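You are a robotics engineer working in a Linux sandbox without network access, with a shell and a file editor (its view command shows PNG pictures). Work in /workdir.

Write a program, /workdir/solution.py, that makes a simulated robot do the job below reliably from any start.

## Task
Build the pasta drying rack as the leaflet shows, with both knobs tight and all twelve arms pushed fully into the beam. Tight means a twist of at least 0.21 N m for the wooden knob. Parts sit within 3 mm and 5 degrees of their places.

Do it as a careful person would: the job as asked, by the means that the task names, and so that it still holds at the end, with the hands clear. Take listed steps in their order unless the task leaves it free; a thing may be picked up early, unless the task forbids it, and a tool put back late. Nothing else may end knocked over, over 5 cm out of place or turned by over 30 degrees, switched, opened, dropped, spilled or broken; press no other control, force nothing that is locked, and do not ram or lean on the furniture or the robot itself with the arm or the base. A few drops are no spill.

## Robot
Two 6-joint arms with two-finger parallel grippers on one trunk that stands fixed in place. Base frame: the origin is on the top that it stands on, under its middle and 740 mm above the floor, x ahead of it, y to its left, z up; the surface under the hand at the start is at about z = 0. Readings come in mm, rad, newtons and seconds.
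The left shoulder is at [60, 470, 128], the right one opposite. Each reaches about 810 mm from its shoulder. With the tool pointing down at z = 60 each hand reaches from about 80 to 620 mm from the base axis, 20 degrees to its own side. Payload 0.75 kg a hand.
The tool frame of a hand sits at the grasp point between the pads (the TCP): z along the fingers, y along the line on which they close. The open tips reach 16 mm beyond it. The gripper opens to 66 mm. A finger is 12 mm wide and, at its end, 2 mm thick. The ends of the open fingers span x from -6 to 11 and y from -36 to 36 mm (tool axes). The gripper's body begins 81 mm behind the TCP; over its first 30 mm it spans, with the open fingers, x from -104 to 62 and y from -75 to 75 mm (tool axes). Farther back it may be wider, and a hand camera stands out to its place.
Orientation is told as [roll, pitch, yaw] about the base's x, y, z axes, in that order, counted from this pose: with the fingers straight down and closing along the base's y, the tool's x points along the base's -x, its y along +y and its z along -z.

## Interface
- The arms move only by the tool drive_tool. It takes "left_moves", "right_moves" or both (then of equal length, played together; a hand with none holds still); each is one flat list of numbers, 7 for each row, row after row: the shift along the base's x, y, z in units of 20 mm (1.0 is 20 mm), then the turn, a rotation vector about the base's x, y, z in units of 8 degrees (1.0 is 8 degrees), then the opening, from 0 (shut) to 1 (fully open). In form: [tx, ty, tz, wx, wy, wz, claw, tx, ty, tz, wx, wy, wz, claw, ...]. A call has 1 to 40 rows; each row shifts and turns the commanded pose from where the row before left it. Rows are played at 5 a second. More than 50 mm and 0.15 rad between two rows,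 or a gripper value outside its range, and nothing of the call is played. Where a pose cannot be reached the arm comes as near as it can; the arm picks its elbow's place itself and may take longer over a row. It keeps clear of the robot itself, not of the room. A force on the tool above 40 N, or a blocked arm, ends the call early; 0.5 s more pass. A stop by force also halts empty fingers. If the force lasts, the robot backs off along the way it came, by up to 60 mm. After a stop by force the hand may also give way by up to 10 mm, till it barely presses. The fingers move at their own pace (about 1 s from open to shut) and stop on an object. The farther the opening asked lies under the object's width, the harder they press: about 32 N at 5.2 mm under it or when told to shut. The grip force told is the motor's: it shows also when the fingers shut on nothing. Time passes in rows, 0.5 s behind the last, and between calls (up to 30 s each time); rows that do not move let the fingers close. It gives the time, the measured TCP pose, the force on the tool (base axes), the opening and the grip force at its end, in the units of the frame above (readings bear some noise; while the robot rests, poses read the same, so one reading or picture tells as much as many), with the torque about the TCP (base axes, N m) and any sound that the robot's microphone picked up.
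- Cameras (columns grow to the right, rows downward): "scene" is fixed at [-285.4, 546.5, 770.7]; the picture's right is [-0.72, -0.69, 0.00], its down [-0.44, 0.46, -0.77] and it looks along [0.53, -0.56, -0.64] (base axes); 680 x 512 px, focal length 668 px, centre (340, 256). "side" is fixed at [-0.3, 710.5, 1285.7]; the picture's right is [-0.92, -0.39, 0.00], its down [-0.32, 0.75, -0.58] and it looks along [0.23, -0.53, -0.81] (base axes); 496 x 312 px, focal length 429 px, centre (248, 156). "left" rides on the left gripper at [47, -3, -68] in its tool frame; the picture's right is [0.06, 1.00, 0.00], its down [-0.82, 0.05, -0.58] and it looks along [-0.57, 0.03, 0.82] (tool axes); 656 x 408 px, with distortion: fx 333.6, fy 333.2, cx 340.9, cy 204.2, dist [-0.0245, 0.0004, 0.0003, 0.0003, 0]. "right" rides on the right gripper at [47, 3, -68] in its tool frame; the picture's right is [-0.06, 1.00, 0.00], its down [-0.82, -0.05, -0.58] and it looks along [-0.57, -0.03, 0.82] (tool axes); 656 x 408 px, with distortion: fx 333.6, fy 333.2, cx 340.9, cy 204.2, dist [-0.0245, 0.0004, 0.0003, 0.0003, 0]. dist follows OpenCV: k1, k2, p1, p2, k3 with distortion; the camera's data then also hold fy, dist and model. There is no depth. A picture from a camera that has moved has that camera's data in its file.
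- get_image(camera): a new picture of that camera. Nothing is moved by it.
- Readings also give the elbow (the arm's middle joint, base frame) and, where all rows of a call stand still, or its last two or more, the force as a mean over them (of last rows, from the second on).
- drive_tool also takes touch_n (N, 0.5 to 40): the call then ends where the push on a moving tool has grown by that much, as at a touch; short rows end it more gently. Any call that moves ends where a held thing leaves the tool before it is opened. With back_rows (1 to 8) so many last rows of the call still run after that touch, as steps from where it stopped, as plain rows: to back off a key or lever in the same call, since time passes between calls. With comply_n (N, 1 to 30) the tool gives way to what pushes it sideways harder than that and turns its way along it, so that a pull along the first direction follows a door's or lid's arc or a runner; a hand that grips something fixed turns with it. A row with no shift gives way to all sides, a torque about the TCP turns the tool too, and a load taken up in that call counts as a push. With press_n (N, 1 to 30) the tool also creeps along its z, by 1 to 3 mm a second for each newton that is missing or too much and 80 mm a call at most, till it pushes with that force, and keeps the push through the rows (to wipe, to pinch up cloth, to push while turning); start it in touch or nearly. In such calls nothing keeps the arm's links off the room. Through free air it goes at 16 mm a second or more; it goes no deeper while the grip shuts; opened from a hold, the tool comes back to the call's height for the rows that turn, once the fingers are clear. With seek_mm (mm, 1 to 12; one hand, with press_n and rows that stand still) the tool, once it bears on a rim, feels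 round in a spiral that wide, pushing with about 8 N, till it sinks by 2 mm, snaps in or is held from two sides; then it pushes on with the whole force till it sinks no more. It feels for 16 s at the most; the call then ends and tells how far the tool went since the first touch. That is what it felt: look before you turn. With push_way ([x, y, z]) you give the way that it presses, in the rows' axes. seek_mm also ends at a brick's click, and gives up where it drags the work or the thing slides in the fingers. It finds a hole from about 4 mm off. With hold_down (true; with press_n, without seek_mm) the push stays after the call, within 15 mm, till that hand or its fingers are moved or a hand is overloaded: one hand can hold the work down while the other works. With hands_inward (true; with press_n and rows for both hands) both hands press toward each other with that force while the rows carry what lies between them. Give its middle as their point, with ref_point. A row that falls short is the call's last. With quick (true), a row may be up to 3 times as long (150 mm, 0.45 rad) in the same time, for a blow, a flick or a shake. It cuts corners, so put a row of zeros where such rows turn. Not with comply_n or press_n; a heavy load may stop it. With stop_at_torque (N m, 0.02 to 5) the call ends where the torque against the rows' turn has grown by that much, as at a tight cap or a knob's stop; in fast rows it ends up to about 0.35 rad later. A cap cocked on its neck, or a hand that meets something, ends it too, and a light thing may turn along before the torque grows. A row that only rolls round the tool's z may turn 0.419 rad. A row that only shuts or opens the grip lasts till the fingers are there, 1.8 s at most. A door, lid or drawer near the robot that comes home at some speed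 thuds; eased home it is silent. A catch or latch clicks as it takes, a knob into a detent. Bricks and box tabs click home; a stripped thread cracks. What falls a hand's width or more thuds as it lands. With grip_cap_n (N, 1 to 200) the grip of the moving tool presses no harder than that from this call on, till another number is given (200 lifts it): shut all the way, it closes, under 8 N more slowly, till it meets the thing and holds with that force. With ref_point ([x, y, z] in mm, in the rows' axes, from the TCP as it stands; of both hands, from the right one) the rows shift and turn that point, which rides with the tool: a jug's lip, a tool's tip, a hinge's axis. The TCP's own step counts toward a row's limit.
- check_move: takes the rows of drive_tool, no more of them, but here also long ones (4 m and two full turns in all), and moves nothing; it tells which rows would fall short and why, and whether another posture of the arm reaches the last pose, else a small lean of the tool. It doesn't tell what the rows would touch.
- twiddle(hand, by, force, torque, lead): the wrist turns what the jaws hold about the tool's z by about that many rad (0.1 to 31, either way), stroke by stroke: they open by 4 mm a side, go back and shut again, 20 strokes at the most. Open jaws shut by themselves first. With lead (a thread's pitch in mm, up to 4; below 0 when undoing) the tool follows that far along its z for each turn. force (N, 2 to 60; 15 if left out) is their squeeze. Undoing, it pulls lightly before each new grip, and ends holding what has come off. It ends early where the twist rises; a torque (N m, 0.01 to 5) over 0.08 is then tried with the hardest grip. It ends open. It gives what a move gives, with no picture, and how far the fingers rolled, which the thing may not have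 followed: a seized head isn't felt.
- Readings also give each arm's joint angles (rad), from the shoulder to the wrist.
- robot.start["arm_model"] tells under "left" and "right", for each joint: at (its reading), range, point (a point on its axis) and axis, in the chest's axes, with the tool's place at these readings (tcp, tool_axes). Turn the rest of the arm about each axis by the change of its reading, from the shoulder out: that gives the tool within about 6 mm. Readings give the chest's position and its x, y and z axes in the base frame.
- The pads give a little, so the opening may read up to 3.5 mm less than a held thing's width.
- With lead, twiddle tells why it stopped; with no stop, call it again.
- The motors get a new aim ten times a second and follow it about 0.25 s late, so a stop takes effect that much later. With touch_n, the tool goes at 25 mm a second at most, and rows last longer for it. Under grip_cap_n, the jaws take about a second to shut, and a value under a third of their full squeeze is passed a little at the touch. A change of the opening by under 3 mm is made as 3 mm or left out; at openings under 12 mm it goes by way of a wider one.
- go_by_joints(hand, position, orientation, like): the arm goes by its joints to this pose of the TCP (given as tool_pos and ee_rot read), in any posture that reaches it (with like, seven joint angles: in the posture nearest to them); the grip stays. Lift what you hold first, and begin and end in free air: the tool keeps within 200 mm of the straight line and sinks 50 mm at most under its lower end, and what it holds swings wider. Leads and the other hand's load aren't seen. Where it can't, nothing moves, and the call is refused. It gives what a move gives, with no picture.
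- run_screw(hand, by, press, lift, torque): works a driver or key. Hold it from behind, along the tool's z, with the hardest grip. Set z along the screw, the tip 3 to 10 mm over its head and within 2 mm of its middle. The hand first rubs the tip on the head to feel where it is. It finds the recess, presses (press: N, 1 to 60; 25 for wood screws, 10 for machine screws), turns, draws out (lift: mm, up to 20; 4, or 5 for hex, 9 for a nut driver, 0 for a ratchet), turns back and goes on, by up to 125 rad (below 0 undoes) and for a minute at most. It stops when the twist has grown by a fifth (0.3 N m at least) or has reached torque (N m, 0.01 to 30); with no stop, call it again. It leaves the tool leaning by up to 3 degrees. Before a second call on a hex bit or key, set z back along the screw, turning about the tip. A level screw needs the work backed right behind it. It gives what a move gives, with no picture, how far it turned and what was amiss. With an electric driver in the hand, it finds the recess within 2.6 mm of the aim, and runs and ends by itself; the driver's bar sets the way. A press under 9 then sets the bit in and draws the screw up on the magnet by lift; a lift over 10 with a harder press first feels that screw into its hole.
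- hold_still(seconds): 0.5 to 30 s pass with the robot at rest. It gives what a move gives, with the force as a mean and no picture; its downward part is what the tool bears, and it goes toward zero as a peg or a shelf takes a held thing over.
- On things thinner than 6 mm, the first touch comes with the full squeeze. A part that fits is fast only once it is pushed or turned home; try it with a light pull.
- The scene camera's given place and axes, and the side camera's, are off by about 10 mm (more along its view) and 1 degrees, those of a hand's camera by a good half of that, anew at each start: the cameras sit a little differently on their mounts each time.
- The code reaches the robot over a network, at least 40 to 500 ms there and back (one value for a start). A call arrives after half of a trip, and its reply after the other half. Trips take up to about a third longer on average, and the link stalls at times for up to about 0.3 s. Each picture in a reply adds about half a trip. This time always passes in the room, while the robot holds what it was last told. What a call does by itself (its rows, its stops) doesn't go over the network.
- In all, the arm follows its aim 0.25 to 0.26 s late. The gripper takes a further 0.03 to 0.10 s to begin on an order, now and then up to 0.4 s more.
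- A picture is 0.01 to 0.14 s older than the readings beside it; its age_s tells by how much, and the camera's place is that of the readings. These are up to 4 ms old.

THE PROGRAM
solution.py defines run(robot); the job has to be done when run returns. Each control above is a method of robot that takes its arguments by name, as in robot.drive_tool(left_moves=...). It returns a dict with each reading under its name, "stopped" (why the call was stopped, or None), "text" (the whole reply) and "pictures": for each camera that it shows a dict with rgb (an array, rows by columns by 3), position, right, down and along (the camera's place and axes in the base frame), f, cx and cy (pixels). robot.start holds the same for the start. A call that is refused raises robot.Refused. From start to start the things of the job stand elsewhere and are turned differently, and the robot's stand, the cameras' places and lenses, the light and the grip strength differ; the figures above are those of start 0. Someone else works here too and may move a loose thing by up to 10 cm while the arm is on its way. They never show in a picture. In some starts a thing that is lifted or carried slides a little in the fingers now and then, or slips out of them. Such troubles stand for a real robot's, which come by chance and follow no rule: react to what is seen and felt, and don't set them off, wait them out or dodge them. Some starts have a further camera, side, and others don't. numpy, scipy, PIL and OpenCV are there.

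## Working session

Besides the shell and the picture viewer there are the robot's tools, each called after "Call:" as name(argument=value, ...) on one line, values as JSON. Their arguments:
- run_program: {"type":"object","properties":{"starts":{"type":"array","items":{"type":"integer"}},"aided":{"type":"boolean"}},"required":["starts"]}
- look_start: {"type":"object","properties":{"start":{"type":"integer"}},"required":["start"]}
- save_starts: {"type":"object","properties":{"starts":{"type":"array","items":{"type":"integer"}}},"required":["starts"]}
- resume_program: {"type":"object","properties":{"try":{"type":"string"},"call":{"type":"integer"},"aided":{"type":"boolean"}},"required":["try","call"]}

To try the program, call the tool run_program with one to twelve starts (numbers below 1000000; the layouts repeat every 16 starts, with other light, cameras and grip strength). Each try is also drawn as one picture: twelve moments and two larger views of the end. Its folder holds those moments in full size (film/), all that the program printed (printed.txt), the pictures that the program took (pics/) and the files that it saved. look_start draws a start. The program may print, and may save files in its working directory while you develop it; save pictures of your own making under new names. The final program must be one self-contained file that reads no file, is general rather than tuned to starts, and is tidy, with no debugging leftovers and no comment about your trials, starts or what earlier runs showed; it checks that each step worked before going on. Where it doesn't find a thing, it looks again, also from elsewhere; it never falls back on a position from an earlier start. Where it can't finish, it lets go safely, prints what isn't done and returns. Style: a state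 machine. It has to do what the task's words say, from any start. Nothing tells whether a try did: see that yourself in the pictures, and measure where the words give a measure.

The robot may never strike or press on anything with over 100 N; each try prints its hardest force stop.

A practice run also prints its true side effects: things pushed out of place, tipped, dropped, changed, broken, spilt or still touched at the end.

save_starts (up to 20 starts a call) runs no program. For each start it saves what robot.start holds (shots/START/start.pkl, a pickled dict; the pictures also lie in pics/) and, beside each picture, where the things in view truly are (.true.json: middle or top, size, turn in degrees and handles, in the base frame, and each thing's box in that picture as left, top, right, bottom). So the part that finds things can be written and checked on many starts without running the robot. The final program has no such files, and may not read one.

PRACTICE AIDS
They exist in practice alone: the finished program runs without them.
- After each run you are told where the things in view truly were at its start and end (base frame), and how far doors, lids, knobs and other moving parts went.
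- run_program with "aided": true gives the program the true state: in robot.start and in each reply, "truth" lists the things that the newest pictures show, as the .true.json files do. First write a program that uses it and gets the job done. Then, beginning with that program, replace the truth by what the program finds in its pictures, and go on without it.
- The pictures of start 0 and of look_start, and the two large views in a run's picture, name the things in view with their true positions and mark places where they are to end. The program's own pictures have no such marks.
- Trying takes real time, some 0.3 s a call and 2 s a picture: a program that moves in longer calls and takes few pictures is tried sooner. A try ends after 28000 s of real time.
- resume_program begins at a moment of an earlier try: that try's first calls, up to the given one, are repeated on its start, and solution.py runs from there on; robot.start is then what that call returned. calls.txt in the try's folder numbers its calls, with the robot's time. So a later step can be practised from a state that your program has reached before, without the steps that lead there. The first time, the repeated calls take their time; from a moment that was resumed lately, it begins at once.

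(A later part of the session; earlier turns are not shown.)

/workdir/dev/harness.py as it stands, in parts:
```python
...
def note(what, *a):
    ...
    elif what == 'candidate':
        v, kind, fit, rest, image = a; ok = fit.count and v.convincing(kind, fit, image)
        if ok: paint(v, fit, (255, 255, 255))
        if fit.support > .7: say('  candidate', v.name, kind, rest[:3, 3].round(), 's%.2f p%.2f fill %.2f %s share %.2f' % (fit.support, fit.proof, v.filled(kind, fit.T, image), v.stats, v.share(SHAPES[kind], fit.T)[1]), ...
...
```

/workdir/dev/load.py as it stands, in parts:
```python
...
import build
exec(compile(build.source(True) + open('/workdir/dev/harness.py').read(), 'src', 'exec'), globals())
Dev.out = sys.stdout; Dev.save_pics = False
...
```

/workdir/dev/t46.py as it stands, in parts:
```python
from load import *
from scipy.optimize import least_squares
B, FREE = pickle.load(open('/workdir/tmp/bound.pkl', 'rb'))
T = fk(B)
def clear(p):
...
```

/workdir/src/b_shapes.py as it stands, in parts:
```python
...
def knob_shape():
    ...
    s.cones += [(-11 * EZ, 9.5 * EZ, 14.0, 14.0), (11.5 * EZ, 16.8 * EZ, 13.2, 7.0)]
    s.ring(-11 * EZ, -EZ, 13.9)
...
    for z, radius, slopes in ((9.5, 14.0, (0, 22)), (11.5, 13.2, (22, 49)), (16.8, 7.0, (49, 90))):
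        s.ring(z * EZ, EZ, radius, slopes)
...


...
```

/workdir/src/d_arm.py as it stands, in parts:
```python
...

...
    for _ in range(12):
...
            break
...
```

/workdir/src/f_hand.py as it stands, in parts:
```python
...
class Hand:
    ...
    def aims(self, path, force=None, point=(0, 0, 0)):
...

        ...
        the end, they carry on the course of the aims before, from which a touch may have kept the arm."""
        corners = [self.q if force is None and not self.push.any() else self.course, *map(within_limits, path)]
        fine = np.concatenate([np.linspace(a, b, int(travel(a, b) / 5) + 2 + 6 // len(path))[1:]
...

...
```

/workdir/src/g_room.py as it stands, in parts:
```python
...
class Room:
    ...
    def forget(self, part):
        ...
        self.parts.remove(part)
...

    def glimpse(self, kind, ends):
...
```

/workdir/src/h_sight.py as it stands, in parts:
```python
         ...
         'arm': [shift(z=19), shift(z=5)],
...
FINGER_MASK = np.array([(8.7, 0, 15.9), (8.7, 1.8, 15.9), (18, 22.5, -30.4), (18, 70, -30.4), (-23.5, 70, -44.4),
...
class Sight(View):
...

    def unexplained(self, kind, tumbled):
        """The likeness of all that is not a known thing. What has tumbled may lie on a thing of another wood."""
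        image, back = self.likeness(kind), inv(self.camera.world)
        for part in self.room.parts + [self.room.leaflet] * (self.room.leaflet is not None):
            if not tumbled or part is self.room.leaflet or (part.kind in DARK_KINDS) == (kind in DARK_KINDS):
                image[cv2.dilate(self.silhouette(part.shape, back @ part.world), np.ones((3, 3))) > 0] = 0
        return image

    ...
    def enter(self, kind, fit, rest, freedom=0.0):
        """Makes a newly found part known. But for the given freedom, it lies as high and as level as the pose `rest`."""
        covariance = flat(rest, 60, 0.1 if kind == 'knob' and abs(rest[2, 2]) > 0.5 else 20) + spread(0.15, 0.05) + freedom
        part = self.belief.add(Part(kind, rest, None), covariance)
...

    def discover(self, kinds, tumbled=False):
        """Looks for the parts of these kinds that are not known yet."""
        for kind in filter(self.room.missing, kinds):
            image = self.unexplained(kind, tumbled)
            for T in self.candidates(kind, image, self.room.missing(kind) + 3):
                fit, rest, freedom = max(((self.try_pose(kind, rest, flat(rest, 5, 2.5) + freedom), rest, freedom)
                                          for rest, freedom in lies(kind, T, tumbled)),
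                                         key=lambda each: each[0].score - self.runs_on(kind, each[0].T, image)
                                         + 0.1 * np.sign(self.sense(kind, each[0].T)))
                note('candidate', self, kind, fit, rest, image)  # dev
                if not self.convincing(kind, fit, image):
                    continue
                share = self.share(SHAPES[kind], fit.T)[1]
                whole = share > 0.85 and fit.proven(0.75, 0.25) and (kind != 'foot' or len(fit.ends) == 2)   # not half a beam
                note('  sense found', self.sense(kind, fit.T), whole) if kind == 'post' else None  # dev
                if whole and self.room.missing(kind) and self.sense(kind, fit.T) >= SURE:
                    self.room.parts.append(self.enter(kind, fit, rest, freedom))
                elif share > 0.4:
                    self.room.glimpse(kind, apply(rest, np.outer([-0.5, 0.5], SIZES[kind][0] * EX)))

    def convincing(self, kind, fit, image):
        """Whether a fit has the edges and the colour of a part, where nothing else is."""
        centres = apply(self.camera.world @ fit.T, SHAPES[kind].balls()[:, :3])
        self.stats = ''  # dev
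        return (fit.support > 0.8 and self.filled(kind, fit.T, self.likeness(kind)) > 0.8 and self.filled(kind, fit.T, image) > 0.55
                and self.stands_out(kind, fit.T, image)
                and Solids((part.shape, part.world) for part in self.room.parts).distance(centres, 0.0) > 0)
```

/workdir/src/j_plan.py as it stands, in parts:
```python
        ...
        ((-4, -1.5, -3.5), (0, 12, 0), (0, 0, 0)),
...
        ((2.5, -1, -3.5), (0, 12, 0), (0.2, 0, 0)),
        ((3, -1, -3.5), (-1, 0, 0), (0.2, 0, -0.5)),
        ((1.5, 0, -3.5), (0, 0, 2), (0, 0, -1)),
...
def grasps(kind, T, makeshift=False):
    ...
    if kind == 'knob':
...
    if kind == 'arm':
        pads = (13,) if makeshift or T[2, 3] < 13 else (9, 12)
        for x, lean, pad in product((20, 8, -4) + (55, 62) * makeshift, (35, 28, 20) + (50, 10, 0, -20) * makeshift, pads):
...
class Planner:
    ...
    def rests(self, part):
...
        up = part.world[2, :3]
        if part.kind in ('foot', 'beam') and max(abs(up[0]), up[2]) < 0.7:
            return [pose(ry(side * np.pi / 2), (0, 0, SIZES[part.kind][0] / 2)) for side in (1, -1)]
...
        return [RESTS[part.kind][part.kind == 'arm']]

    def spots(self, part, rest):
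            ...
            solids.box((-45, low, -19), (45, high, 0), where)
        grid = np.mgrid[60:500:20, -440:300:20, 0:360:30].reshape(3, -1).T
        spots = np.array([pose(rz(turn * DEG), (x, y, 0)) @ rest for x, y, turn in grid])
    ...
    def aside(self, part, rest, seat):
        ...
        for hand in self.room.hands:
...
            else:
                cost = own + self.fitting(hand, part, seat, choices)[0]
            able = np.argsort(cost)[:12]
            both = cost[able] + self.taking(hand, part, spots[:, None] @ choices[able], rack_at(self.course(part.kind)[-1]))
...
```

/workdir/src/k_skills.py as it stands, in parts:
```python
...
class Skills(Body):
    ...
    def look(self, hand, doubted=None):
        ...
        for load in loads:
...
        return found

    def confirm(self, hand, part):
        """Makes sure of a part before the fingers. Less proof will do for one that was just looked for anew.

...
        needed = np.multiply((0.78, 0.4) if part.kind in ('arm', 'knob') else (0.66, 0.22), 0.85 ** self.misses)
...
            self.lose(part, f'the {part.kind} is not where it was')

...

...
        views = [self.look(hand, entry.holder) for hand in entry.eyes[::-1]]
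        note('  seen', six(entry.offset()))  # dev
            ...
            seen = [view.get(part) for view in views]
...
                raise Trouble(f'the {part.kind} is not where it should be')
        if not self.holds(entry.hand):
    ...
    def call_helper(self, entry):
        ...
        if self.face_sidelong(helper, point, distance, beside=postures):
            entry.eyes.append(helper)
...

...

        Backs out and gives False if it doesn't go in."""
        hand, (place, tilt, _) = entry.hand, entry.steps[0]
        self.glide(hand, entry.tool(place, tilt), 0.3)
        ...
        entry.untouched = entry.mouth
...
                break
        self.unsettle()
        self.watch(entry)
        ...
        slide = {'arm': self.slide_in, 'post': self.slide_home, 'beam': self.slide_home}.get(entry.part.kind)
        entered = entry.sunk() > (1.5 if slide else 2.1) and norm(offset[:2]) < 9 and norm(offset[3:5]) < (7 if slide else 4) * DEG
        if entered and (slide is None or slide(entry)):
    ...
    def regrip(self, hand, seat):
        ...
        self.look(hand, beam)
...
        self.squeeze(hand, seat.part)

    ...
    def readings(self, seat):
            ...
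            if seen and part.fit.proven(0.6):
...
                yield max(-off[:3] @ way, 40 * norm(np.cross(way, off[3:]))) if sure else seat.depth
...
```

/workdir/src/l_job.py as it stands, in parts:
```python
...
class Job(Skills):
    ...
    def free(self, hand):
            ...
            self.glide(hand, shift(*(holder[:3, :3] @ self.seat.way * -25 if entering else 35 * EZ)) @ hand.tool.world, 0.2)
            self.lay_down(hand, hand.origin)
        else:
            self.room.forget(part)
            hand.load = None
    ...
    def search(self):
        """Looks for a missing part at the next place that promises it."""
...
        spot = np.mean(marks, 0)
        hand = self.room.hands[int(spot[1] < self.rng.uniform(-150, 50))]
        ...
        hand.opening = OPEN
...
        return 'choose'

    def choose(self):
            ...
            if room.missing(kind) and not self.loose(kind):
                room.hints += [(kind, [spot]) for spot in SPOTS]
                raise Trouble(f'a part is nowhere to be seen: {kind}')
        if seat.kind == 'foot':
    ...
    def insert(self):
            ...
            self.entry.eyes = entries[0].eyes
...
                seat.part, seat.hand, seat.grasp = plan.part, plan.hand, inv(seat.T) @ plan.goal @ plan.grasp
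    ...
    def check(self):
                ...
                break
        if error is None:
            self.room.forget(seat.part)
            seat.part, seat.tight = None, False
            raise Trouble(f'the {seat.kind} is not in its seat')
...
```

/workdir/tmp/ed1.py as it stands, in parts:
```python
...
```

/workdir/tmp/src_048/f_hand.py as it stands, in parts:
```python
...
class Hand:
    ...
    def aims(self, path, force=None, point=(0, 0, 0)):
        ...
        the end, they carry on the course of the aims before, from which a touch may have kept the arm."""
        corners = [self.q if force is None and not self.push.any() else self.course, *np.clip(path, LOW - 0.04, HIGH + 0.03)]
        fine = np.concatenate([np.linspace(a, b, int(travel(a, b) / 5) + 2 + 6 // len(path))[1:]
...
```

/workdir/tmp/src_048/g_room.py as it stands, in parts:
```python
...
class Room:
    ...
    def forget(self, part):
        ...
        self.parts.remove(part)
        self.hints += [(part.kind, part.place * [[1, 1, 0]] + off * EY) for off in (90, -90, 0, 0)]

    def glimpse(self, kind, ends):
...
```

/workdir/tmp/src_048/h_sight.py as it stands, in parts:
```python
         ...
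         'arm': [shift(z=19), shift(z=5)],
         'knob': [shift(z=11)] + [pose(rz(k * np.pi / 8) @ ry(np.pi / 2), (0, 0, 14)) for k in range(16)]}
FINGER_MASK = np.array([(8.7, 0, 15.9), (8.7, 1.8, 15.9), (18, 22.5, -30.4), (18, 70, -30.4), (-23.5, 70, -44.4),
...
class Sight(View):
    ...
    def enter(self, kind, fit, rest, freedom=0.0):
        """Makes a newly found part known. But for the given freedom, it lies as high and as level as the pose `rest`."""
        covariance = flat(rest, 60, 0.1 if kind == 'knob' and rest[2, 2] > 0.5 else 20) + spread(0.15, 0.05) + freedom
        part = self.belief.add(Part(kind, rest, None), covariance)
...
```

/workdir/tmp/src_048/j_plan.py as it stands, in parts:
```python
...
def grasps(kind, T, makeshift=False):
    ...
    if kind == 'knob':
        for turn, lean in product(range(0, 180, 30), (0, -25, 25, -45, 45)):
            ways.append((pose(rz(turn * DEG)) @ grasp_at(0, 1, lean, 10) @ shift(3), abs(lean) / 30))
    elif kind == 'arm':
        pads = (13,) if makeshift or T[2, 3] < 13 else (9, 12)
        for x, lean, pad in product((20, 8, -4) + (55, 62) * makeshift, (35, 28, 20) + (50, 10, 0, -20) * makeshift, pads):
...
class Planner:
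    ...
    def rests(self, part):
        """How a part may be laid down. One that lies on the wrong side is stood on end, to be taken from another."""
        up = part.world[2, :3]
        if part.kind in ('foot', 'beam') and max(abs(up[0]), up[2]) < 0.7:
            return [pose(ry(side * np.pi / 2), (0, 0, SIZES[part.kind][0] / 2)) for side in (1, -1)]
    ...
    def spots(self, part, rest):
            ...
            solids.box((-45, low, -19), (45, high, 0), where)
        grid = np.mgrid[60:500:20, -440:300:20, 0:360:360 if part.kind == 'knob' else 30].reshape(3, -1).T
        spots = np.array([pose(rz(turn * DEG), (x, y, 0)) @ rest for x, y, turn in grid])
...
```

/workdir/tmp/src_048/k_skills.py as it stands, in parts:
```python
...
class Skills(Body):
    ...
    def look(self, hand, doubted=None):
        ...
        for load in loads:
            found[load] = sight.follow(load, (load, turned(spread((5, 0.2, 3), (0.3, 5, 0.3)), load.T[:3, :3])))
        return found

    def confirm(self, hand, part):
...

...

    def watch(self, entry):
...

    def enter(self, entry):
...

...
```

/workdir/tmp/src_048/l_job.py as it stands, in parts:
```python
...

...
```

```bash
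cd /workdir && cp -r src tmp/src_048 && cat > tmp/ed.py <<'E'
exec(open('/workdir/tmp/ed1.py').read())
# 1 bounded postures
s = open('/workdir/src/d_arm.py').read().rstrip('\n') + '''


def within_limits(q):
    """The posture within the joints' ranges that has the tool in the same place, if need be at a lean."""
    low, high, T, weights = LOW - 0.04, HIGH + 0.03, fk(q), np.array([1, 1, 1, 20, 20, 20])
    for _ in range(12):
        q = np.clip(q, low, high)
        free = (low < q) & (q < high)
        if free.all():
            break
        J = weights[:, None] * jacobian(q) * free
        q = q + np.linalg.solve(J.T @ J + 100 * np.eye(6), J.T @ (weights * between(fk(q), T)))
    return np.clip(q, low, high)
'''
open('/workdir/src/d_arm.py', 'w').write(s)
sub('f_hand.py', "*np.clip(path, LOW - 0.04, HIGH + 0.03)]", "*map(within_limits, path)]")
# 3 acceptance
sub('k_skills.py', "sure = doubt < 1.2 and (seat.kind != 'arm' or part.fit.proven(0.7, 0.5))",
    "sure = doubt < 1.2 and part.fit.proven(0.72, 0.5 if seat.kind == 'arm' else 0.24)")
# 4 jumps
sub('k_skills.py', '''        """Makes sure of a part before the fingers. Less proof will do for one that was just looked for anew."""
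        needed = np.multiply((0.78, 0.4) if part.kind in ('arm', 'knob') else (0.66, 0.22), 0.85 ** self.misses)
        if not (self.look(hand, part)[part] and part.fit.proven(*needed)):
''', '''        """Makes sure of a part before the fingers. Less proof will do for one that was just looked for anew.

        From so near, a part that has moved along its length is easily mistaken."""
        needed = np.multiply((0.78, 0.4) if part.kind in ('arm', 'knob') else (0.66, 0.22), 0.85 ** self.misses)
        before, seen = part.world, self.look(hand, part)[part]
        if not (seen and part.fit.proven(*needed) and abs(between(before, part.world)[0]) < 9 * (1 + self.misses)):
''')
# 5 the helper's verdict
sub('k_skills.py', '''            found[load] = sight.follow(load, (load, turned(spread((5, 0.2, 3), (0.3, 5, 0.3)), load.T[:3, :3])))
''', '''            slip = turned(spread((5, 0.2, 3), (0.3, 5, 0.3)), load.T[:3, :3])
            found[load] = sight.follow(load, (load, slip)) and (load.fit.proven(0.76) or load.fit.proven(0.5, 0.4))
''')
sub('k_skills.py', '''    def watch(self, entry):
        """Makes sure that the load is still held and that the rack is where it was."""
''', '''    def watch(self, entry, strictly=False):
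        """Makes sure that the load is still held and that the rack is where it was. Strictly, no camera may doubt the load."""
''')
sub('k_skills.py', "            if False in seen and True not in seen:\n", "            if False in seen and (True not in seen or strictly and part is entry.part):\n")
sub('k_skills.py', '''            entry.eyes.append(helper)
        self.watch(entry)
''', '''            entry.eyes.append(helper)
        self.watch(entry, strictly=entry.part.kind in DARK_KINDS)
''')
# 2, 9 entering
sub('k_skills.py', '''    def enter(self, entry):
        """Leads the held part into the mouth of its seat. Backs out and gives False if it doesn't go in."""
''', '''    def enter(self, entry, vigour):
        """Leads the held part into the mouth of its seat, with so many times the usual push to the side.

        Backs out and gives False if it doesn't go in."""
''')
sub('k_skills.py', '''        for each in entry.steps[1:]:
            self.bear(entry, *each)
            if abs(each[1][1]) < 1 and entry.offset()[2] < -4.5:
                break
''', '''        for to, lean, force in entry.steps[1:]:
            self.bear(entry, to, lean, np.multiply(force, (vigour, vigour, 1)))
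            height = entry.offset()[2]
            if height > to[2] + 9 or (height < -4.5 and not lean[1]):
                break
''')
sub('k_skills.py', "entered = entry.sunk() > 1.5 and", "entered = entry.sunk() > (1.5 if slide else 2.1) and")
sub('l_job.py', "if self.enter(self.entry):", "if self.enter(self.entry, 1 + attempt % 2 * self.rng.uniform(1, 3)):")
sub('j_plan.py', '''        ((2.5, -1, -3.5), (0, 12, 0), (0.2, 0, 0)),
''', '''        ((2, 1.5, -3.5), (0, 12, 0), (0.2, 0, 0)),
        ((2.5, -1, -3.5), (0, 12, 0), (0.2, 0, 0)),
''')
# regrip on the knob as it is seen
sub('k_skills.py', '''        self.settle(hand, pose(frame(-EZ, hand.tool.world[:3, 1]), apply(beam.world @ seat.T, 9 * EZ)), 1.2, tries=3)
''', '''        place = *seat.part.place[:2], (beam.world @ seat.T)[2, 3] + 9
        self.settle(hand, pose(frame(-EZ, hand.tool.world[:3, 1]), place), 1.2, tries=3)
''')
# 8 tumbled knobs
sub('b_shapes.py', "    s.ring(-11 * EZ, -EZ, 13.9)\n", "    s.ring(-11 * EZ, -EZ, 13.9)\n    s.ring(-11 * EZ, -EZ, 4.2, hole=True)\n")
sub('h_sight.py', "'knob': [shift(z=11)] + [pose(rz(k * np.pi / 8) @ ry(np.pi / 2), (0, 0, 14)) for k in range(16)]}",
    "'knob': [shift(z=11), *(pose(rz(k * np.pi / 8) @ ry(np.pi / 2), 14 * EZ) for k in range(16)), pose(rx(np.pi), 17 * EZ)]}")
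sub('h_sight.py', "0.1 if kind == 'knob' and rest[2, 2] > 0.5 else 20", "0.1 if kind == 'knob' and abs(rest[2, 2]) > 0.5 else 20")
sub('j_plan.py', '''        for turn, lean in product(range(0, 180, 30), (0, -25, 25, -45, 45)):
            ways.append((pose(rz(turn * DEG)) @ grasp_at(0, 1, lean, 10) @ shift(3), abs(lean) / 30))
    elif kind == 'arm':
''', '''        sides = [pose(rz(turn * DEG), EZ) for turn in range(0, 360, 30)] + [pose(rx(k * np.pi / 2), 3 * EZ) for k in (-1, 1)]
        tools = np.array([side @ grasp_at(0, 0, lean, 10) @ shift(3) for side in sides for lean in range(0, 360, 15)])
        return tools, norm((T @ tools)[:, :3, 2] + EZ, axis=1) * 2 + np.where(np.abs(T @ tools)[:, 2, 1] < 0.3, 0, np.inf)
    if kind == 'arm':
''')
sub('j_plan.py', '''        """How a part may be laid down. One that lies on the wrong side is stood on end, to be taken from another."""
        up = part.world[2, :3]
''', '''        """How a part may be laid down. One that lies on the wrong side gets a quarter turn, to be taken from another."""
        up = part.world[2, :3]
''')
sub('j_plan.py', '''        return [RESTS[part.kind][part.kind == 'arm']]
''', '''        if part.kind == 'knob' and up[2] < 0.7:
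            return RESTS['knob'][:2]
        return [RESTS[part.kind][part.kind == 'arm']]
''')
sub('j_plan.py', "0:360:360 if part.kind == 'knob' else 30]", "0:360:30]")
sub('j_plan.py', '''            cost = own + self.fitting(hand, part, seat, choices)[0]
''', '''            if part.kind == 'knob' and rest[2, 2] < 0.7:   # it has yet to be stood up
                cost = own + np.where(choices[:, 2, 2] < -0.55, 5, np.inf)
            else:
                cost = own + self.fitting(hand, part, seat, choices)[0]
''')
# closer looks for small things
sub('g_room.py', '''        self.hints += [(part.kind, part.place * [[1, 1, 0]] + off * EY) for off in (90, -90, 0, 0)]
''', '''        self.hints += [(part.kind, part.place * [[1, 1, 0]] + off * EY) for off in (90, -90, 0)]
        self.hints.append((part.kind, part.balls(part.world)[[0, -1], :3] * [1, 1, 0]))
''')
sub('l_job.py', '''        self.view(hand, spot, self.rng.uniform(260, 400), way=self.rng.normal(-EZ, 0.15), unlike=hand.q, marks=marks)
''', '''        distance = self.rng.uniform(1, 1.5) * (150 if kind == 'knob' and len(marks) > 1 else 260)
        self.view(hand, spot, distance, way=self.rng.normal(-EZ, 0.15), unlike=hand.q, marks=marks)
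''')
sub('l_job.py', "        _, marks = self.room.hints.pop()\n", "        kind, marks = self.room.hints.pop()\n")
E
python3 tmp/ed.py; cat > dev/t59.py <<'E'
import sys; sys.path.insert(0, '/workdir/dev')
from load import *
job = load('048_start18', 563); h = job.room.hands[1]
for q in h.line(h.tool.world, shift(z=35) @ h.tool.world): T = h.pose_at(within_limits(q)); print(T[:3, 3], T[:3, 2], within_limits(q))
for s in (18, 21, 22, 23, 25, 26, 27):
    run = f'048_start{s}'; d = '/workdir/runs/' + run
    ns = [int(l.split()[0]) for l in open(d + '/notes.txt') if 'no hand can take' in l]
    cs = sorted(int(f[-8:-4]) for f in glob.glob(d + '/c0*.pkl'))
    n = ns[-1]; job = load(run, max(c for c in cs if c < n))
    if job.room.missing('knob'):
        Dev.out = open(os.devnull, 'w'); sight = sight_at(job, run, n); sight.follow_all(job.room.parts); sight.discover(['knob'], True)
    for k in job.loose('knob'):
        for _ in range(4):
            t = time.time(); plan = job.planner.direct(k, job.seats[6])
            if plan: print('   direct', plan.hand.name, '%.1f s' % (time.time() - t)); break
            plan = min(job.planner.aside(k, rest, job.seats[6]) for rest in job.planner.rests(k))
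            print(s, k.place.round(), k.world[:3, 2].round(1), '->', plan and (plan.hand.name, plan.goal[:3, 3], plan.goal[:3, 2].round(1), 'tool', (k.world @ plan.grasp)[:3, 2].round(1), round(plan.cost, 1)), '%.1f s' % (time.time() - t))
            if not plan: break
            k.T = plan.goal
E
python3 dev/t59.py | sed 's/array//g'
```

```text
[279.97 -78.77 300.36] [ 0.   -0.01 -1.  ] [ 1.05  0.41  0.74  0.02  2.   -2.21]
[279.97 -78.77 309.11] [ 0.   -0.01 -1.  ] [ 1.05  0.43  0.67  0.02  2.05 -2.21]
[279.97 -78.77 317.86] [ 0.   -0.01 -1.  ] [ 1.05  0.47  0.58  0.02  2.1  -2.22]
[276.06 -85.03 322.26] [-0.46  0.17 -0.87] [ 0.84  0.51  0.58  0.6   2.17 -2.12]
[275.92 -85.62 330.35] [-0.53  0.22 -0.82] [ 0.8   0.52  0.58  0.72  2.17 -2.09]
18 [ 584. -560.   14.] [ 0.4  0.9 -0. ] -> ('right', ([ 260., -240.,   14.]), ([-0., -1.,  0.]), 'tool', ([-0., -0., -1.]), np.float64(8.2)) 4.8 s
18 [ 260. -240.   14.] [-0. -1.  0.] -> ('right', ([ 280., -260.,   11.]), ([0., 0., 1.]), 'tool', ([ 0. ,  0.7, -0.7]), np.float64(3.5)) 5.1 s
   direct right 0.1 s
21 [ 635. -622.   11.] [-0.  0.  1.] -> ('right', ([ 260., -260.,   11.]), ([0., 0., 1.]), 'tool', ([ 0.3, -0.4, -0.9]), np.float64(3.0)) 3.0 s
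   direct right 0.1 s
21 [ 389. -180.   14.] [-0.4  0.9  0. ] -> ('right', ([ 400., -260.,   14.]), ([-0., -1.,  0.]), 'tool', ([-0.,  0., -1.]), np.float64(8.0)) 4.9 s
21 [ 400. -260.   14.] [-0. -1.  0.] -> ('right', ([ 400., -260.,   11.]), ([0., 0., 1.]), 'tool', ([ 0. ,  0.7, -0.7]), np.float64(3.6)) 5.1 s
   direct right 0.1 s
22 [ 503. -188.   14.] [-0.9 -0.4  0. ] -> ('right', ([ 260., -260.,   14.]), ([ 0.9, -0.5,  0. ]), 'tool', ([-0., -0., -1.]), np.float64(7.9)) 5.2 s
22 [ 260. -260.   14.] [ 0.9 -0.5  0. ] -> ('right', ([ 260., -260.,   11.]), ([0., 0., 1.]), 'tool', ([-0.6,  0.4, -0.7]), np.float64(3.5)) 5.4 s
   direct right 0.1 s
23 [ 439. -468.   14.] [-0.9 -0.5  0. ] -> <load.Plan object at 0x7f222b1fb8c0> 3.3 s
25 [389. -61.  14.] [-0.8 -0.6  0. ] -> <load.Plan object at 0x7f222b1fb8c0> 3.2 s
26 [ 308. -130.   14.] [-0.9 -0.5 -0. ] -> <load.Plan object at 0x7f222b1fb8c0> 3.1 s
27 [123. 227.  14.] [ 0.3 -0.9  0. ] -> ('left', ([ 460., -120.,   11.]), ([0., 0., 1.]), 'tool', ([-0.2,  0.7, -0.7]), np.float64(4.7)) 5.4 s
   direct right 0.1 s
```

```bash
cd /workdir && cat > tmp/ed.py <<'E'
s = open('/workdir/src/d_arm.py').read()
s = s[:s.index('def within_limits')] + '''def within_limits(q):
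    """The posture within the joints' ranges that has the tool in the same place, if need be at a lean."""
    low, high = LOW - 0.04, HIGH + 0.03
    if (low < q).all() and (q < high).all():
        return q
    return least_squares(lambda near: between(fk(near), fk(q)) * [1, 1, 1, 40, 40, 40], np.clip(q, LOW, HIGH), bounds=(low, high)).x
'''
s = s.replace("  # dev\n", "  # dev\nfrom scipy.optimize import least_squares\n", 1)
open('/workdir/src/d_arm.py', 'w').write(s)
E
python3 tmp/ed.py; head -3 src/d_arm.py; cat > dev/t60.py <<'E'
import sys; sys.path.insert(0, '/workdir/dev')
from load import *
job = load('048_start18', 563); h = job.room.hands[1]; t = time.time()
for q in h.line(h.tool.world, shift(z=35) @ h.tool.world): T = h.pose_at(within_limits(q)); print(T[:3, 3], T[:3, 2], within_limits(q))
print(time.time() - t)
E
python3 dev/t60.py; python3 dev/mont.py tmp/m.png 3 0.66 runs/048_start23/v0580* runs/048_start25/v0564* runs/048_start26/v0587* runs/048_start16/v0220* runs/048_start19/v0150* runs/048_start21/v0169*
```

```text
from c_match import *  # dev
from scipy.optimize import least_squares

[279.97 -78.77 300.36] [ 0.   -0.01 -1.  ] [ 1.05  0.41  0.74  0.02  2.   -2.21]
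[279.97 -78.77 309.11] [ 0.   -0.01 -1.  ] [ 1.05  0.43  0.67  0.02  2.05 -2.21]
[279.97 -78.77 317.86] [ 0.   -0.01 -1.  ] [ 1.05  0.47  0.58  0.02  2.1  -2.22]
[279.94 -79.14 326.39] [ 0.02  0.02 -1.  ] [ 1.05  0.45  0.58  0.02  2.09 -2.22]
[279.92 -79.83 334.67] [ 0.04  0.05 -1.  ] [ 1.05  0.43  0.58  0.02  2.07 -2.22]
0.03760218620300293
```

View /workdir/tmp/m.png

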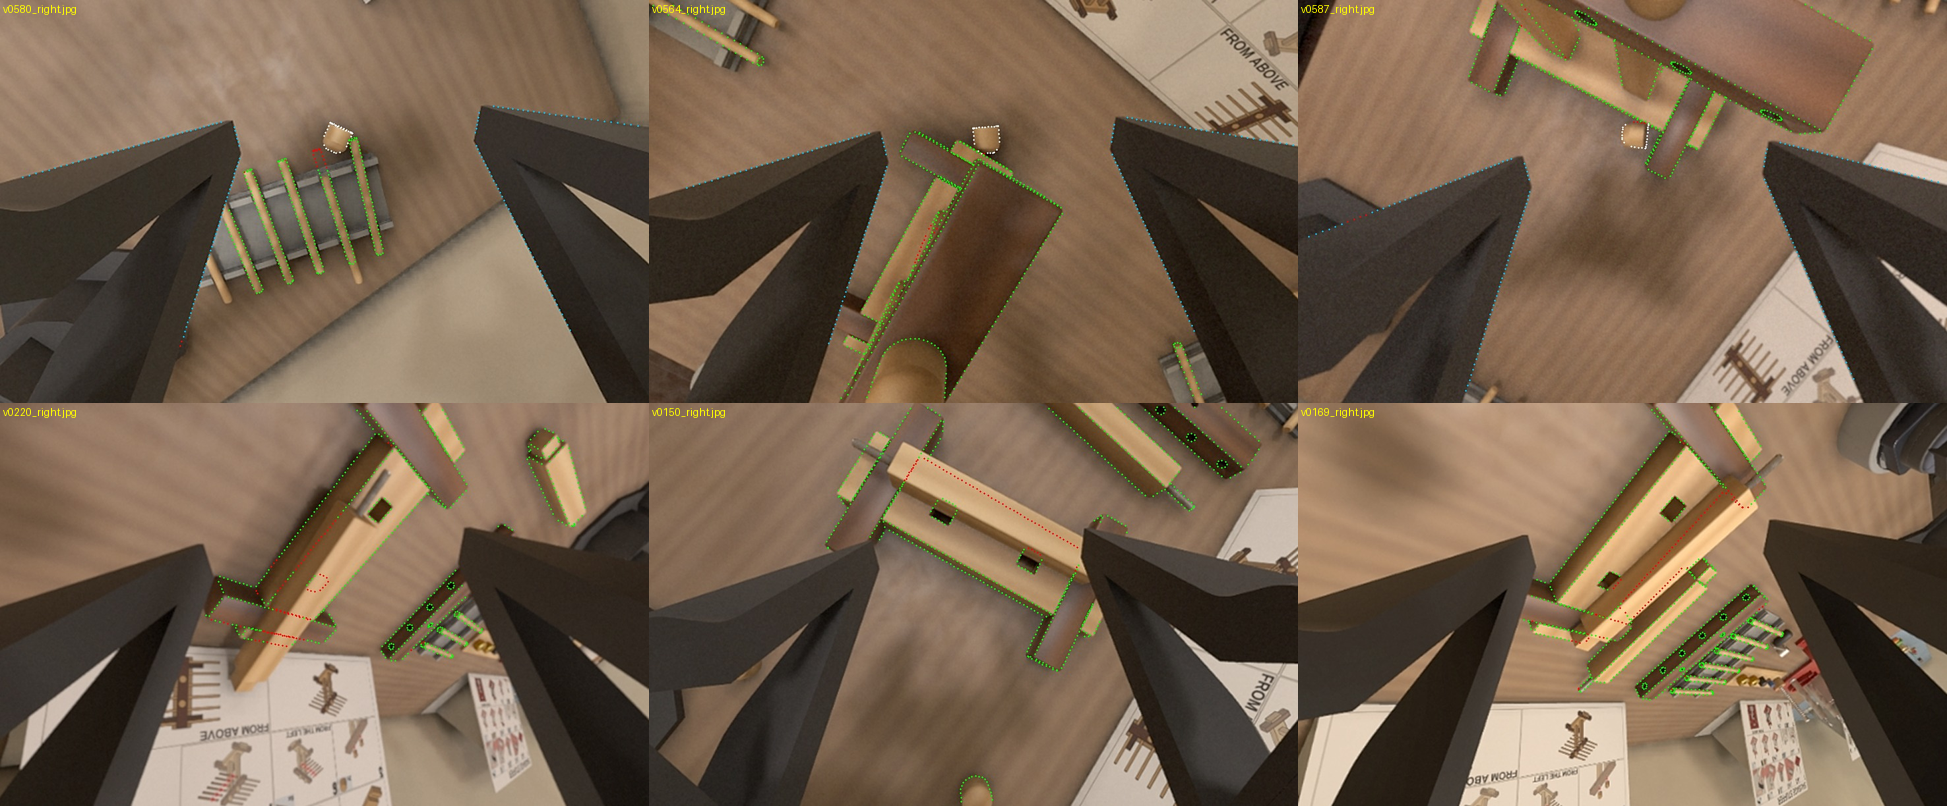

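```bash
cd /workdir && cat > dev/t61.py <<'E'
import glob, re, collections
tot = 0
for d in sorted(glob.glob('/workdir/runs/0*')):
    try: L = open(d + '/notes.txt').read().split('\n')
    except: continue
    if not L or not L[0].startswith('0 ') or not any('STATE' in l for l in L[:5]): continue
    tot += 1; lifts = 0; out = []
    for l in L:
        w = l.split()
        if len(w) > 3 and w[1] == 'STATE':
            st = w[2:5]; lifts += w[2] in ('fetch', 'set_aside')
        if ('held thing left' in l and 'TROUBLE' in l) or 'has slipped' in l: out.append((w[0], *st, lifts))
    if out: print(d[-11:], out, 'of', lifts)
print(tot)
E
python3 dev/t61.py | tr -d "'"
```

```text
038_start18 [(1083, mend, arm, 18, 22)] of 22
038_start19 [(505, fetch, knob, 6, 11)] of 24
038_start21 [(1240, mend, arm, 7, 22)] of 22
039_start31 [(267, insert, beam, 4, 8)] of 8
042_start39 [(211, fetch, post, 3, 6)] of 24
042_start41 [(130, fetch, post, 2, 4)] of 24
047_start45 [(133, insert, foot, 1, 4)] of 4
047_start50 [(141, fetch, foot, 1, 4), (294, set_aside, beam, 4, 8), (311, set_aside, beam, 4, 9)] of 25
047_start58 [(48, fetch, foot, 0, 2)] of 26
048_start27 [(475, fasten, knob, 5, 14)] of 14
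56
```

```bash
cd /workdir && grep -n "def measure" -A22 src/e_belief.py; cat > tmp/ed.py <<'E'
exec(open('/workdir/tmp/ed1.py').read())
s = open('/workdir/src/h_sight.py').read()
s = s[:s.index('    def discover(self')] + '''    def discover(self, kinds, tumbled=False):
        """Looks for the parts of these kinds that are not known yet. What has tumbled may lie on other parts."""
        room = self.room
        for kind in filter(room.missing, kinds):
            image = self.unexplained(kind, [part for part in room.parts
                                            if not tumbled or (part.kind in DARK_KINDS) == (kind in DARK_KINDS)])
            for T in self.candidates(kind, image, room.missing(kind) + 3):
                fit, *lie = self.best_lie(kind, lies(kind, T, tumbled), 5, 2.5, image)
                note('candidate', self, kind, fit, lie[0], image)  # dev
                if self.convincing(kind, fit, image) and self.stands_out(kind, fit.T, image):
                    self.admit(kind, fit, *lie)
            if tumbled and kind == 'post' and room.missing(kind) and not room.missing('base'):
                self.discover_on_base(kind)

    def discover_on_base(self, kind):
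        """Looks for a part that has fallen on the rack's base, from which only its edges tell it."""
        image = self.unexplained(kind, self.room.all(kind))
        rests = [self.room.base.world @ pose(rz(turn * DEG), (x, 0, 30)) for x in (-60, 0, 60) for turn in range(0, 360, 20)]
        fit, *lie = self.best_lie(kind, [(rest, 0.3 * propped(rest)) for rest in rests], 25, 8, image)
        note('candidate', self, kind, fit, lie[0], image)  # dev
        if self.convincing(kind, fit, image):
            self.admit(kind, fit, *lie)

    def best_lie(self, kind, choices, mm, degrees, image):
        """The best fit of a part near any of these poses, each with its freedom; and that pose and freedom."""
        def merit(fit):
            return (fit.score + 0.1 * np.sign(self.sense(kind, fit.T)) - self.runs_on(kind, fit.T, image)
                    - (self.filled(kind, fit.T, image) < 0.3))

        return max(((self.try_pose(kind, rest, flat(rest, mm, degrees) + freedom), rest, freedom) for rest, freedom in choices),
                   key=lambda each: merit(each[0]))

    def convincing(self, kind, fit, image):
        """Whether a fit has the edges and the colour of a part, where nothing else is."""
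        centres = apply(self.camera.world @ fit.T, SHAPES[kind].balls()[:, :3])
        self.stats = ''  # dev
        return (fit.support > 0.8 and self.filled(kind, fit.T, self.likeness(kind)) > 0.8 and self.filled(kind, fit.T, image) > 0.55
                and Solids((part.shape, part.world) for part in self.room.parts).distance(centres, 0.0) > 0)

    def admit(self, kind, fit, rest, freedom):
        """Makes a part known if it shows beyond doubt. Else its place is to be looked at once more."""
        share = self.share(SHAPES[kind], fit.T)[1]
        whole = share > 0.85 and fit.proven(0.75, 0.25) and (kind != 'foot' or len(fit.ends) == 2)   # not half a beam
        note('  sense found', self.sense(kind, fit.T), whole) if kind == 'post' else None  # dev
        if whole and self.room.missing(kind) and self.sense(kind, fit.T) >= SURE:
            self.room.parts.append(self.enter(kind, fit, rest, freedom))
        elif share > 0.4:
            self.room.glimpse(kind, apply(self.camera.world @ fit.T, np.outer([-0.5, 0.5], SIZES[kind][0] * EX)))
'''
open('/workdir/src/h_sight.py', 'w').write(s)
sub('h_sight.py', '''    def unexplained(self, kind, tumbled):
        """The likeness of all that is not a known thing. What has tumbled may lie on a thing of another wood."""
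        image, back = self.likeness(kind), inv(self.camera.world)
        for part in self.room.parts + [self.room.leaflet] * (self.room.leaflet is not None):
            if not tumbled or part is self.room.leaflet or (part.kind in DARK_KINDS) == (kind in DARK_KINDS):
                image[cv2.dilate(self.silhouette(part.shape, back @ part.world), np.ones((3, 3))) > 0] = 0
''', '''    def unexplained(self, kind, parts):
        """The likeness of all but these parts and the leaflet."""
        image, back = self.likeness(kind), inv(self.camera.world)
        for part in parts + [self.room.leaflet] * (self.room.leaflet is not None):
            image[cv2.dilate(self.silhouette(part.shape, back @ part.world), np.ones((3, 3))) > 0] = 0
''')
s = open('/workdir/dev/harness.py').read()
s = s.replace("ok = fit.count and v.convincing(kind, fit, image)\n", "v.stats = ''; ok = fit.count and v.convincing(kind, fit, image) and (v.stands_out(kind, fit.T, image) or abs(rest[2, 3] - 45) < 2)\n")
open('/workdir/dev/harness.py', 'w').write(s)
E
python3 tmp/ed.py; cat > dev/t62.py <<'E'
import sys; sys.path.insert(0, '/workdir/dev')
from load import *
for s, a, b in ((16, 216, 300), (19, 146, 170), (21, 165, 180), (21, 252, 268)):
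    run = f'048_start{s}'; d = '/workdir/runs/' + run
    L = open(d + '/notes.txt').read().split('\n')
    ns = [int(l.split()[0]) for l in L if 'STATE search' in l and a <= int(l.split()[0]) <= b][:7]
    for c in ns:
        n = min(int(l.split()[0]) for l in L if ' picture ' in l and int(l.split()[0]) > c)
        job = load(run, c); Dev.out = io.StringIO(); sight = sight_at(job, run, n); sight.follow_all(job.room.parts)
        t = time.time(); k = len(job.room.parts); g = len(job.room.glimpses); sight.discover(['post'], True)
        print(s, n, '%.1fs' % (time.time() - t), [l[18:] for l in Dev.out.getvalue().split('\n') if 'candidate' in l or 'sense found' in l][-2:], [(p.place.round(), p.world[:3, 0]) for p in job.room.parts[k:]], len(job.room.glimpses) - g)
E
python3 dev/t62.py | sed 's/array//g'
```

```text
101:    def measure(self, origin, node, fit, noise):
102-        H, miss, S = self.innovation(origin, node, fit, noise)
103-        gain = np.linalg.solve(S, H @ self.P).T
104-        change = gain @ miss
105-        self.P -= gain @ S @ gain.T
106-        self.P = (self.P + self.P.T) / 2 + np.diag((0.03 * change) ** 2)   # room for the error of linearising
107-        for each in self.nodes:
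108-            each.nudge(change[each.index])
109-
110-    def tether(self, node, T, covariance):
111-        """Takes in that a node cannot stray far from the pose T."""
112-        self.measure(node.parent, node, SimpleNamespace(T=T, rows=1000 * np.eye(6), values=np.zeros(6)), covariance)
113-
114-
115-def turned(covariance, R):
116-    """A pose covariance given in outer axes, in those of a thing whose orientation is R."""
117-    A = adjoint(pose(R.T))
118-    return A @ covariance @ A.T
16 222 2.9s ['t post [ 384. -150.   45.] s0.97 p0.97 fill 1.00 warm 0.94 spill 0.33 lighter 0.55 share 0.80 FOUND', '.8 False'] [] 1
16 224 4.0s ['t post [ 384. -150.   45.] s0.98 p1.00 fill 0.77 warm 0.94 spill 0.10 lighter 0.28 share 0.75 FOUND', '.0 False'] [] 1
16 226 3.5s ['t post [ 384. -150.   45.] s0.99 p0.99 fill 1.00 warm 0.99 spill 0.23 lighter 0.84 share 0.49 FOUND', '0 False'] [] 1
16 228 3.9s ['t post [ 384. -150.   45.] s0.93 p0.92 fill 1.00 warm 0.95 spill 0.21 lighter 0.17 share 0.81 FOUND', '.4 False'] [] 1
16 282 1.3s [' post [ 264. -142.   45.] s0.92 p0.81 fill 1.00 warm 1.00 spill 0.05 lighter 0.01 share 0.27 FOUND', '3999999999999999 False'] [] 0
16 284 2.2s [' post [714. 218.  35.] s0.72 p0.53 fill 1.00  share 0.75 '] [] 0
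16 286 2.9s [' post [ 384. -150.   45.] s0.98 p0.88 fill 0.62 warm 0.99 spill 0.33 lighter -0.05 share 0.40 FOUND', '6 False'] [] 0
19 152 3.1s ['t post [ 289. -146.   45.] s1.00 p1.00 fill 1.00 warm 1.00 spill 0.02 lighter 0.50 share 0.56 FOUND', '.799999999999997 False'] [] 1
19 154 3.0s ['t post [ 289. -146.   45.] s1.00 p1.00 fill 1.00 warm 1.00 spill 0.01 lighter 0.48 share 0.62 FOUND', '.6 False'] [] 1
19 156 2.7s ['t post [ 289. -146.   45.] s0.98 p1.00 fill 1.00 warm 0.97 spill 0.09 lighter 0.47 share 0.63 FOUND', '.200000000000003 False'] [] 1
19 159 2.7s [' post [ 289. -146.   45.] s0.99 p1.00 fill 1.00 warm 1.00 spill 0.33 lighter 0.30 share 0.37 FOUND', '.6 False'] [] 0
21 171 3.9s ['t post [ 250. -183.   45.] s0.98 p0.97 fill 1.00 warm 0.85 spill 0.09 lighter 0.48 share 0.77 FOUND', '.800000000000008 False'] [] 1
21 173 3.7s ['t post [ 250. -183.   45.] s1.00 p1.00 fill 1.00 warm 1.00 spill 0.09 lighter 0.48 share 0.60 FOUND', '.799999999999997 False'] [] 1
21 175 3.9s ['t post [ 250. -183.   45.] s0.99 p0.99 fill 1.00 warm 0.95 spill 0.18 lighter 0.42 share 0.58 FOUND', '.8 False'] [] 1
21 178 2.6s [' post [ 250. -183.   45.] s0.98 p0.97 fill 1.00 warm 0.97 spill 0.34 lighter 0.51 share 0.87 FOUND', '.600000000000001 True'] [(([ 248., -160.,   44.]), ([-0.99,  0.16, -0.03]))] 0
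21 258 4.3s ['t post [ 312. -182.   45.] s0.98 p0.99 fill 0.92 warm 0.95 spill 0.00 lighter 0.12 share 0.81 FOUND', '.200000000000003 False'] [] 1
21 260 4.6s ['t post [ 312. -182.   45.] s1.00 p0.99 fill 0.91 warm 0.95 spill 0.00 lighter 0.14 share 0.69 FOUND', '.4 False'] [] 1
21 262 5.0s ['t post [ 192. -179.   45.] s0.99 p0.98 fill 0.93 warm 0.98 spill 0.16 lighter 0.41 share 0.83 FOUND', '.4 False'] [(([ 355., -219.,   49.]), ([ 0.41,  0.89, -0.21]))] 1
21 264 3.2s ['t post [ 192. -179.   45.] s1.00 p1.00 fill 1.00 warm 1.00 spill 0.21 lighter 0.27 share 0.35 FOUND', '.4 False'] [(([ 349., -235.,   41.]), ([ 0.46,  0.89, -0.02]))] 0
21 266 2.5s ['t post [ 192. -179.   45.] s1.00 p1.00 fill 1.00 warm 1.00 spill 0.17 lighter 0.26 share 0.70 FOUND', '.799999999999997 False'] [] 1
```

```bash
cd /workdir && cat > tmp/ed.py <<'E'
exec(open('/workdir/tmp/ed1.py').read())
sub('h_sight.py', '''        whole = share > 0.85 and fit.proven(0.75, 0.25) and (kind != 'foot' or len(fit.ends) == 2)   # not half a beam
''', '''        enough = 0.65 if len(fit.ends) == 2 and fit.proven(0.9, 0.7) else 0.85
        whole = share > enough and fit.proven(0.75, 0.25) and (kind != 'foot' or len(fit.ends) == 2)   # not half a beam
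''')
sub('l_job.py', '''                room.hints += [(kind, [spot]) for spot in SPOTS]
''', '''                room.hints, room.glimpses = [(kind, [spot]) for spot in SPOTS], []
''')
sub('l_job.py', '''            self.lay_down(hand, hand.origin)
''', '''            self.lay_down(hand, hand.origin)
            self.room.forget(part)
''')
sub('l_job.py', '''        if error is None:
            self.room.forget(seat.part)
''', '''        if error is None or (error > limit and seat.kind == 'foot' and seat.mends == 3):
            self.room.forget(seat.part)
''')
sub('j_plan.py', "side @ grasp_at(0, 0, lean, 10) @ shift(3) for side", "side @ grasp_at(0, 0, lean, 10 + 2 * makeshift) @ shift(3) for side")
E
python3 tmp/ed.py; cat > dev/e28.py <<'E'
def variant(kind, v):
    steps = ENTRIES[kind][3]
    if v == 0: return steps
    beam = kind == 'beam'
    t = (0, (20 if beam else 15) if v == 2 else (28 if beam else 25), 0); z = -1.5 if beam else -1; end = -6 if beam else -5
    out = [((3, 0, 9), t, (0, 0, 0)), ((3, 0, z), t, (0, 0, -1))]
    if v == 1: out += [((0.5, 1.5, z), t, (0, 0, -1)), ((-2.5, -1.5, z - 0.5), t, (-0.2, 0, -1))]
    else: out += [((end - 1, 0, z - 0.5), t, (-0.2, 0, -1)), ((6, 0, z - 0.5), t, (0, 0, -1))]
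    out += [((end, 0, z - 1), t, (-0.3, 0, -1))]
    return out + steps[5:]
def main(robot, job):
    job = Job(robot); rng = np.random.default_rng(int(robot.start['pictures']['scene']['rgb'].sum()))
    todo, trials, insert, choose, slide_home = set(DROPS), dict(TRIALS), Job.insert, Job.choose, Job.slide_home
    class Stop(Exception): pass
    def dropping(self):
        k = self.seats.index(self.seat); hand = self.plan.hand; kind = self.seat.kind
        if k in trials:
            n = trials.pop(k); keep = ENTRIES[kind]; eyes = None
            Job.slide_home = lambda *a: True
            try:
                for i in range(n):
                    v = 0 if kind == 'foot' else (i + k + first) % 4
                    ENTRIES[kind] = keep; ENTRIES[kind] = (*keep[:3], variant(kind, v))
                    entries = self.planner.entries(self.plan, self.seat)
                    if not entries: note('TRIAL', kind, v, 'none'); continue
                    j = i // (2 if kind == 'foot' else 4) % len(entries); entry = entries[j]
                    if eyes is None:
                        self.go(hand, hand.posture(entry.hover)); self.call_helper(entry); eyes = entry.eyes
                    entry.eyes = eyes; vigour = 1 + 2 * (kind == 'foot' and i % 2)
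                    ok = self.enter(entry, vigour)
                    radial = unit((entry.mouth[:3, 3] - hand.stand.place) * [1, 1, 0]) @ entry.mouth[:3, 0]
                    note('TRIAL', kind, v + (vigour > 1), int(ok), k, j, '%.2f' % radial)
                    if ok:
                        self.bear(entry, (*entry.offset()[:2], entry.steps[0][0][2] + 3 + entry.yielded)); self.unsettle(); self.watch(entry)
            finally: Job.slide_home = slide_home; ENTRIES[kind] = keep
            self.rest(self.room.other(hand))
        if k not in todo: return insert(self)
        todo.discard(k)
        entries = self.planner.entries(self.plan, self.seat)
        if kind == 'knob': self.go(hand, hand.posture(pose(ry(np.pi), (*rng.uniform((250, -330), (400, -230)), rng.uniform(100, 250)))))
        else:
            path = [hand.q] + self.room.route(hand, hand.posture(entries[0].hover))
            path[-1] = path[-2] + rng.uniform(0.6, 1) * (path[-1] - path[-2])
            self.move(hand, path[1:])
        self.grip(hand, OPEN); note('DROP', k)
        raise Trouble('test drop')
    def stopping(self):
        if all(s.done for s in job.seats[:STOP_AFTER]): raise Stop()
        return choose(self)
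    first = rng.integers(4)
    Job.insert, Job.choose = dropping, stopping
    try: job.run()
    except Stop: print('stopped as planned')
    finally: print([(i, t[:36]) for i, s in enumerate(job.seats) for t in s.troubles[:4] if t != 'test drop'], 'mends', sum(s.mends for s in job.seats))
DROPS, TRIALS, STOP_AFTER = (3, 6), {0: 4, 1: 4, 4: 12, 5: 8, 6: 8}, 7
E
python3 dev/build.py dev/e28.py; python3 dev/t52.py 2>&1 | tail -5 | cut -c1-200
```

```text
2693 lines
047_start45 (156, 'search') choose 159:21 159:13 
  159 arm [ 605. -680.  -12.] s0.98 p0.93 [0.] fill 1.00  share 0.85 True 
  159 arm [ 754. -457.   16.] s0.55 p0.33 [0.2] fill 1.00  share 0.80 False
047_start45 (159, 'search') choose 161:22 161:14 
  161 arm [ 419. -689.   -2.] s0.67 p0.71 [0.8] fill 0.75  share 0.62 False
```

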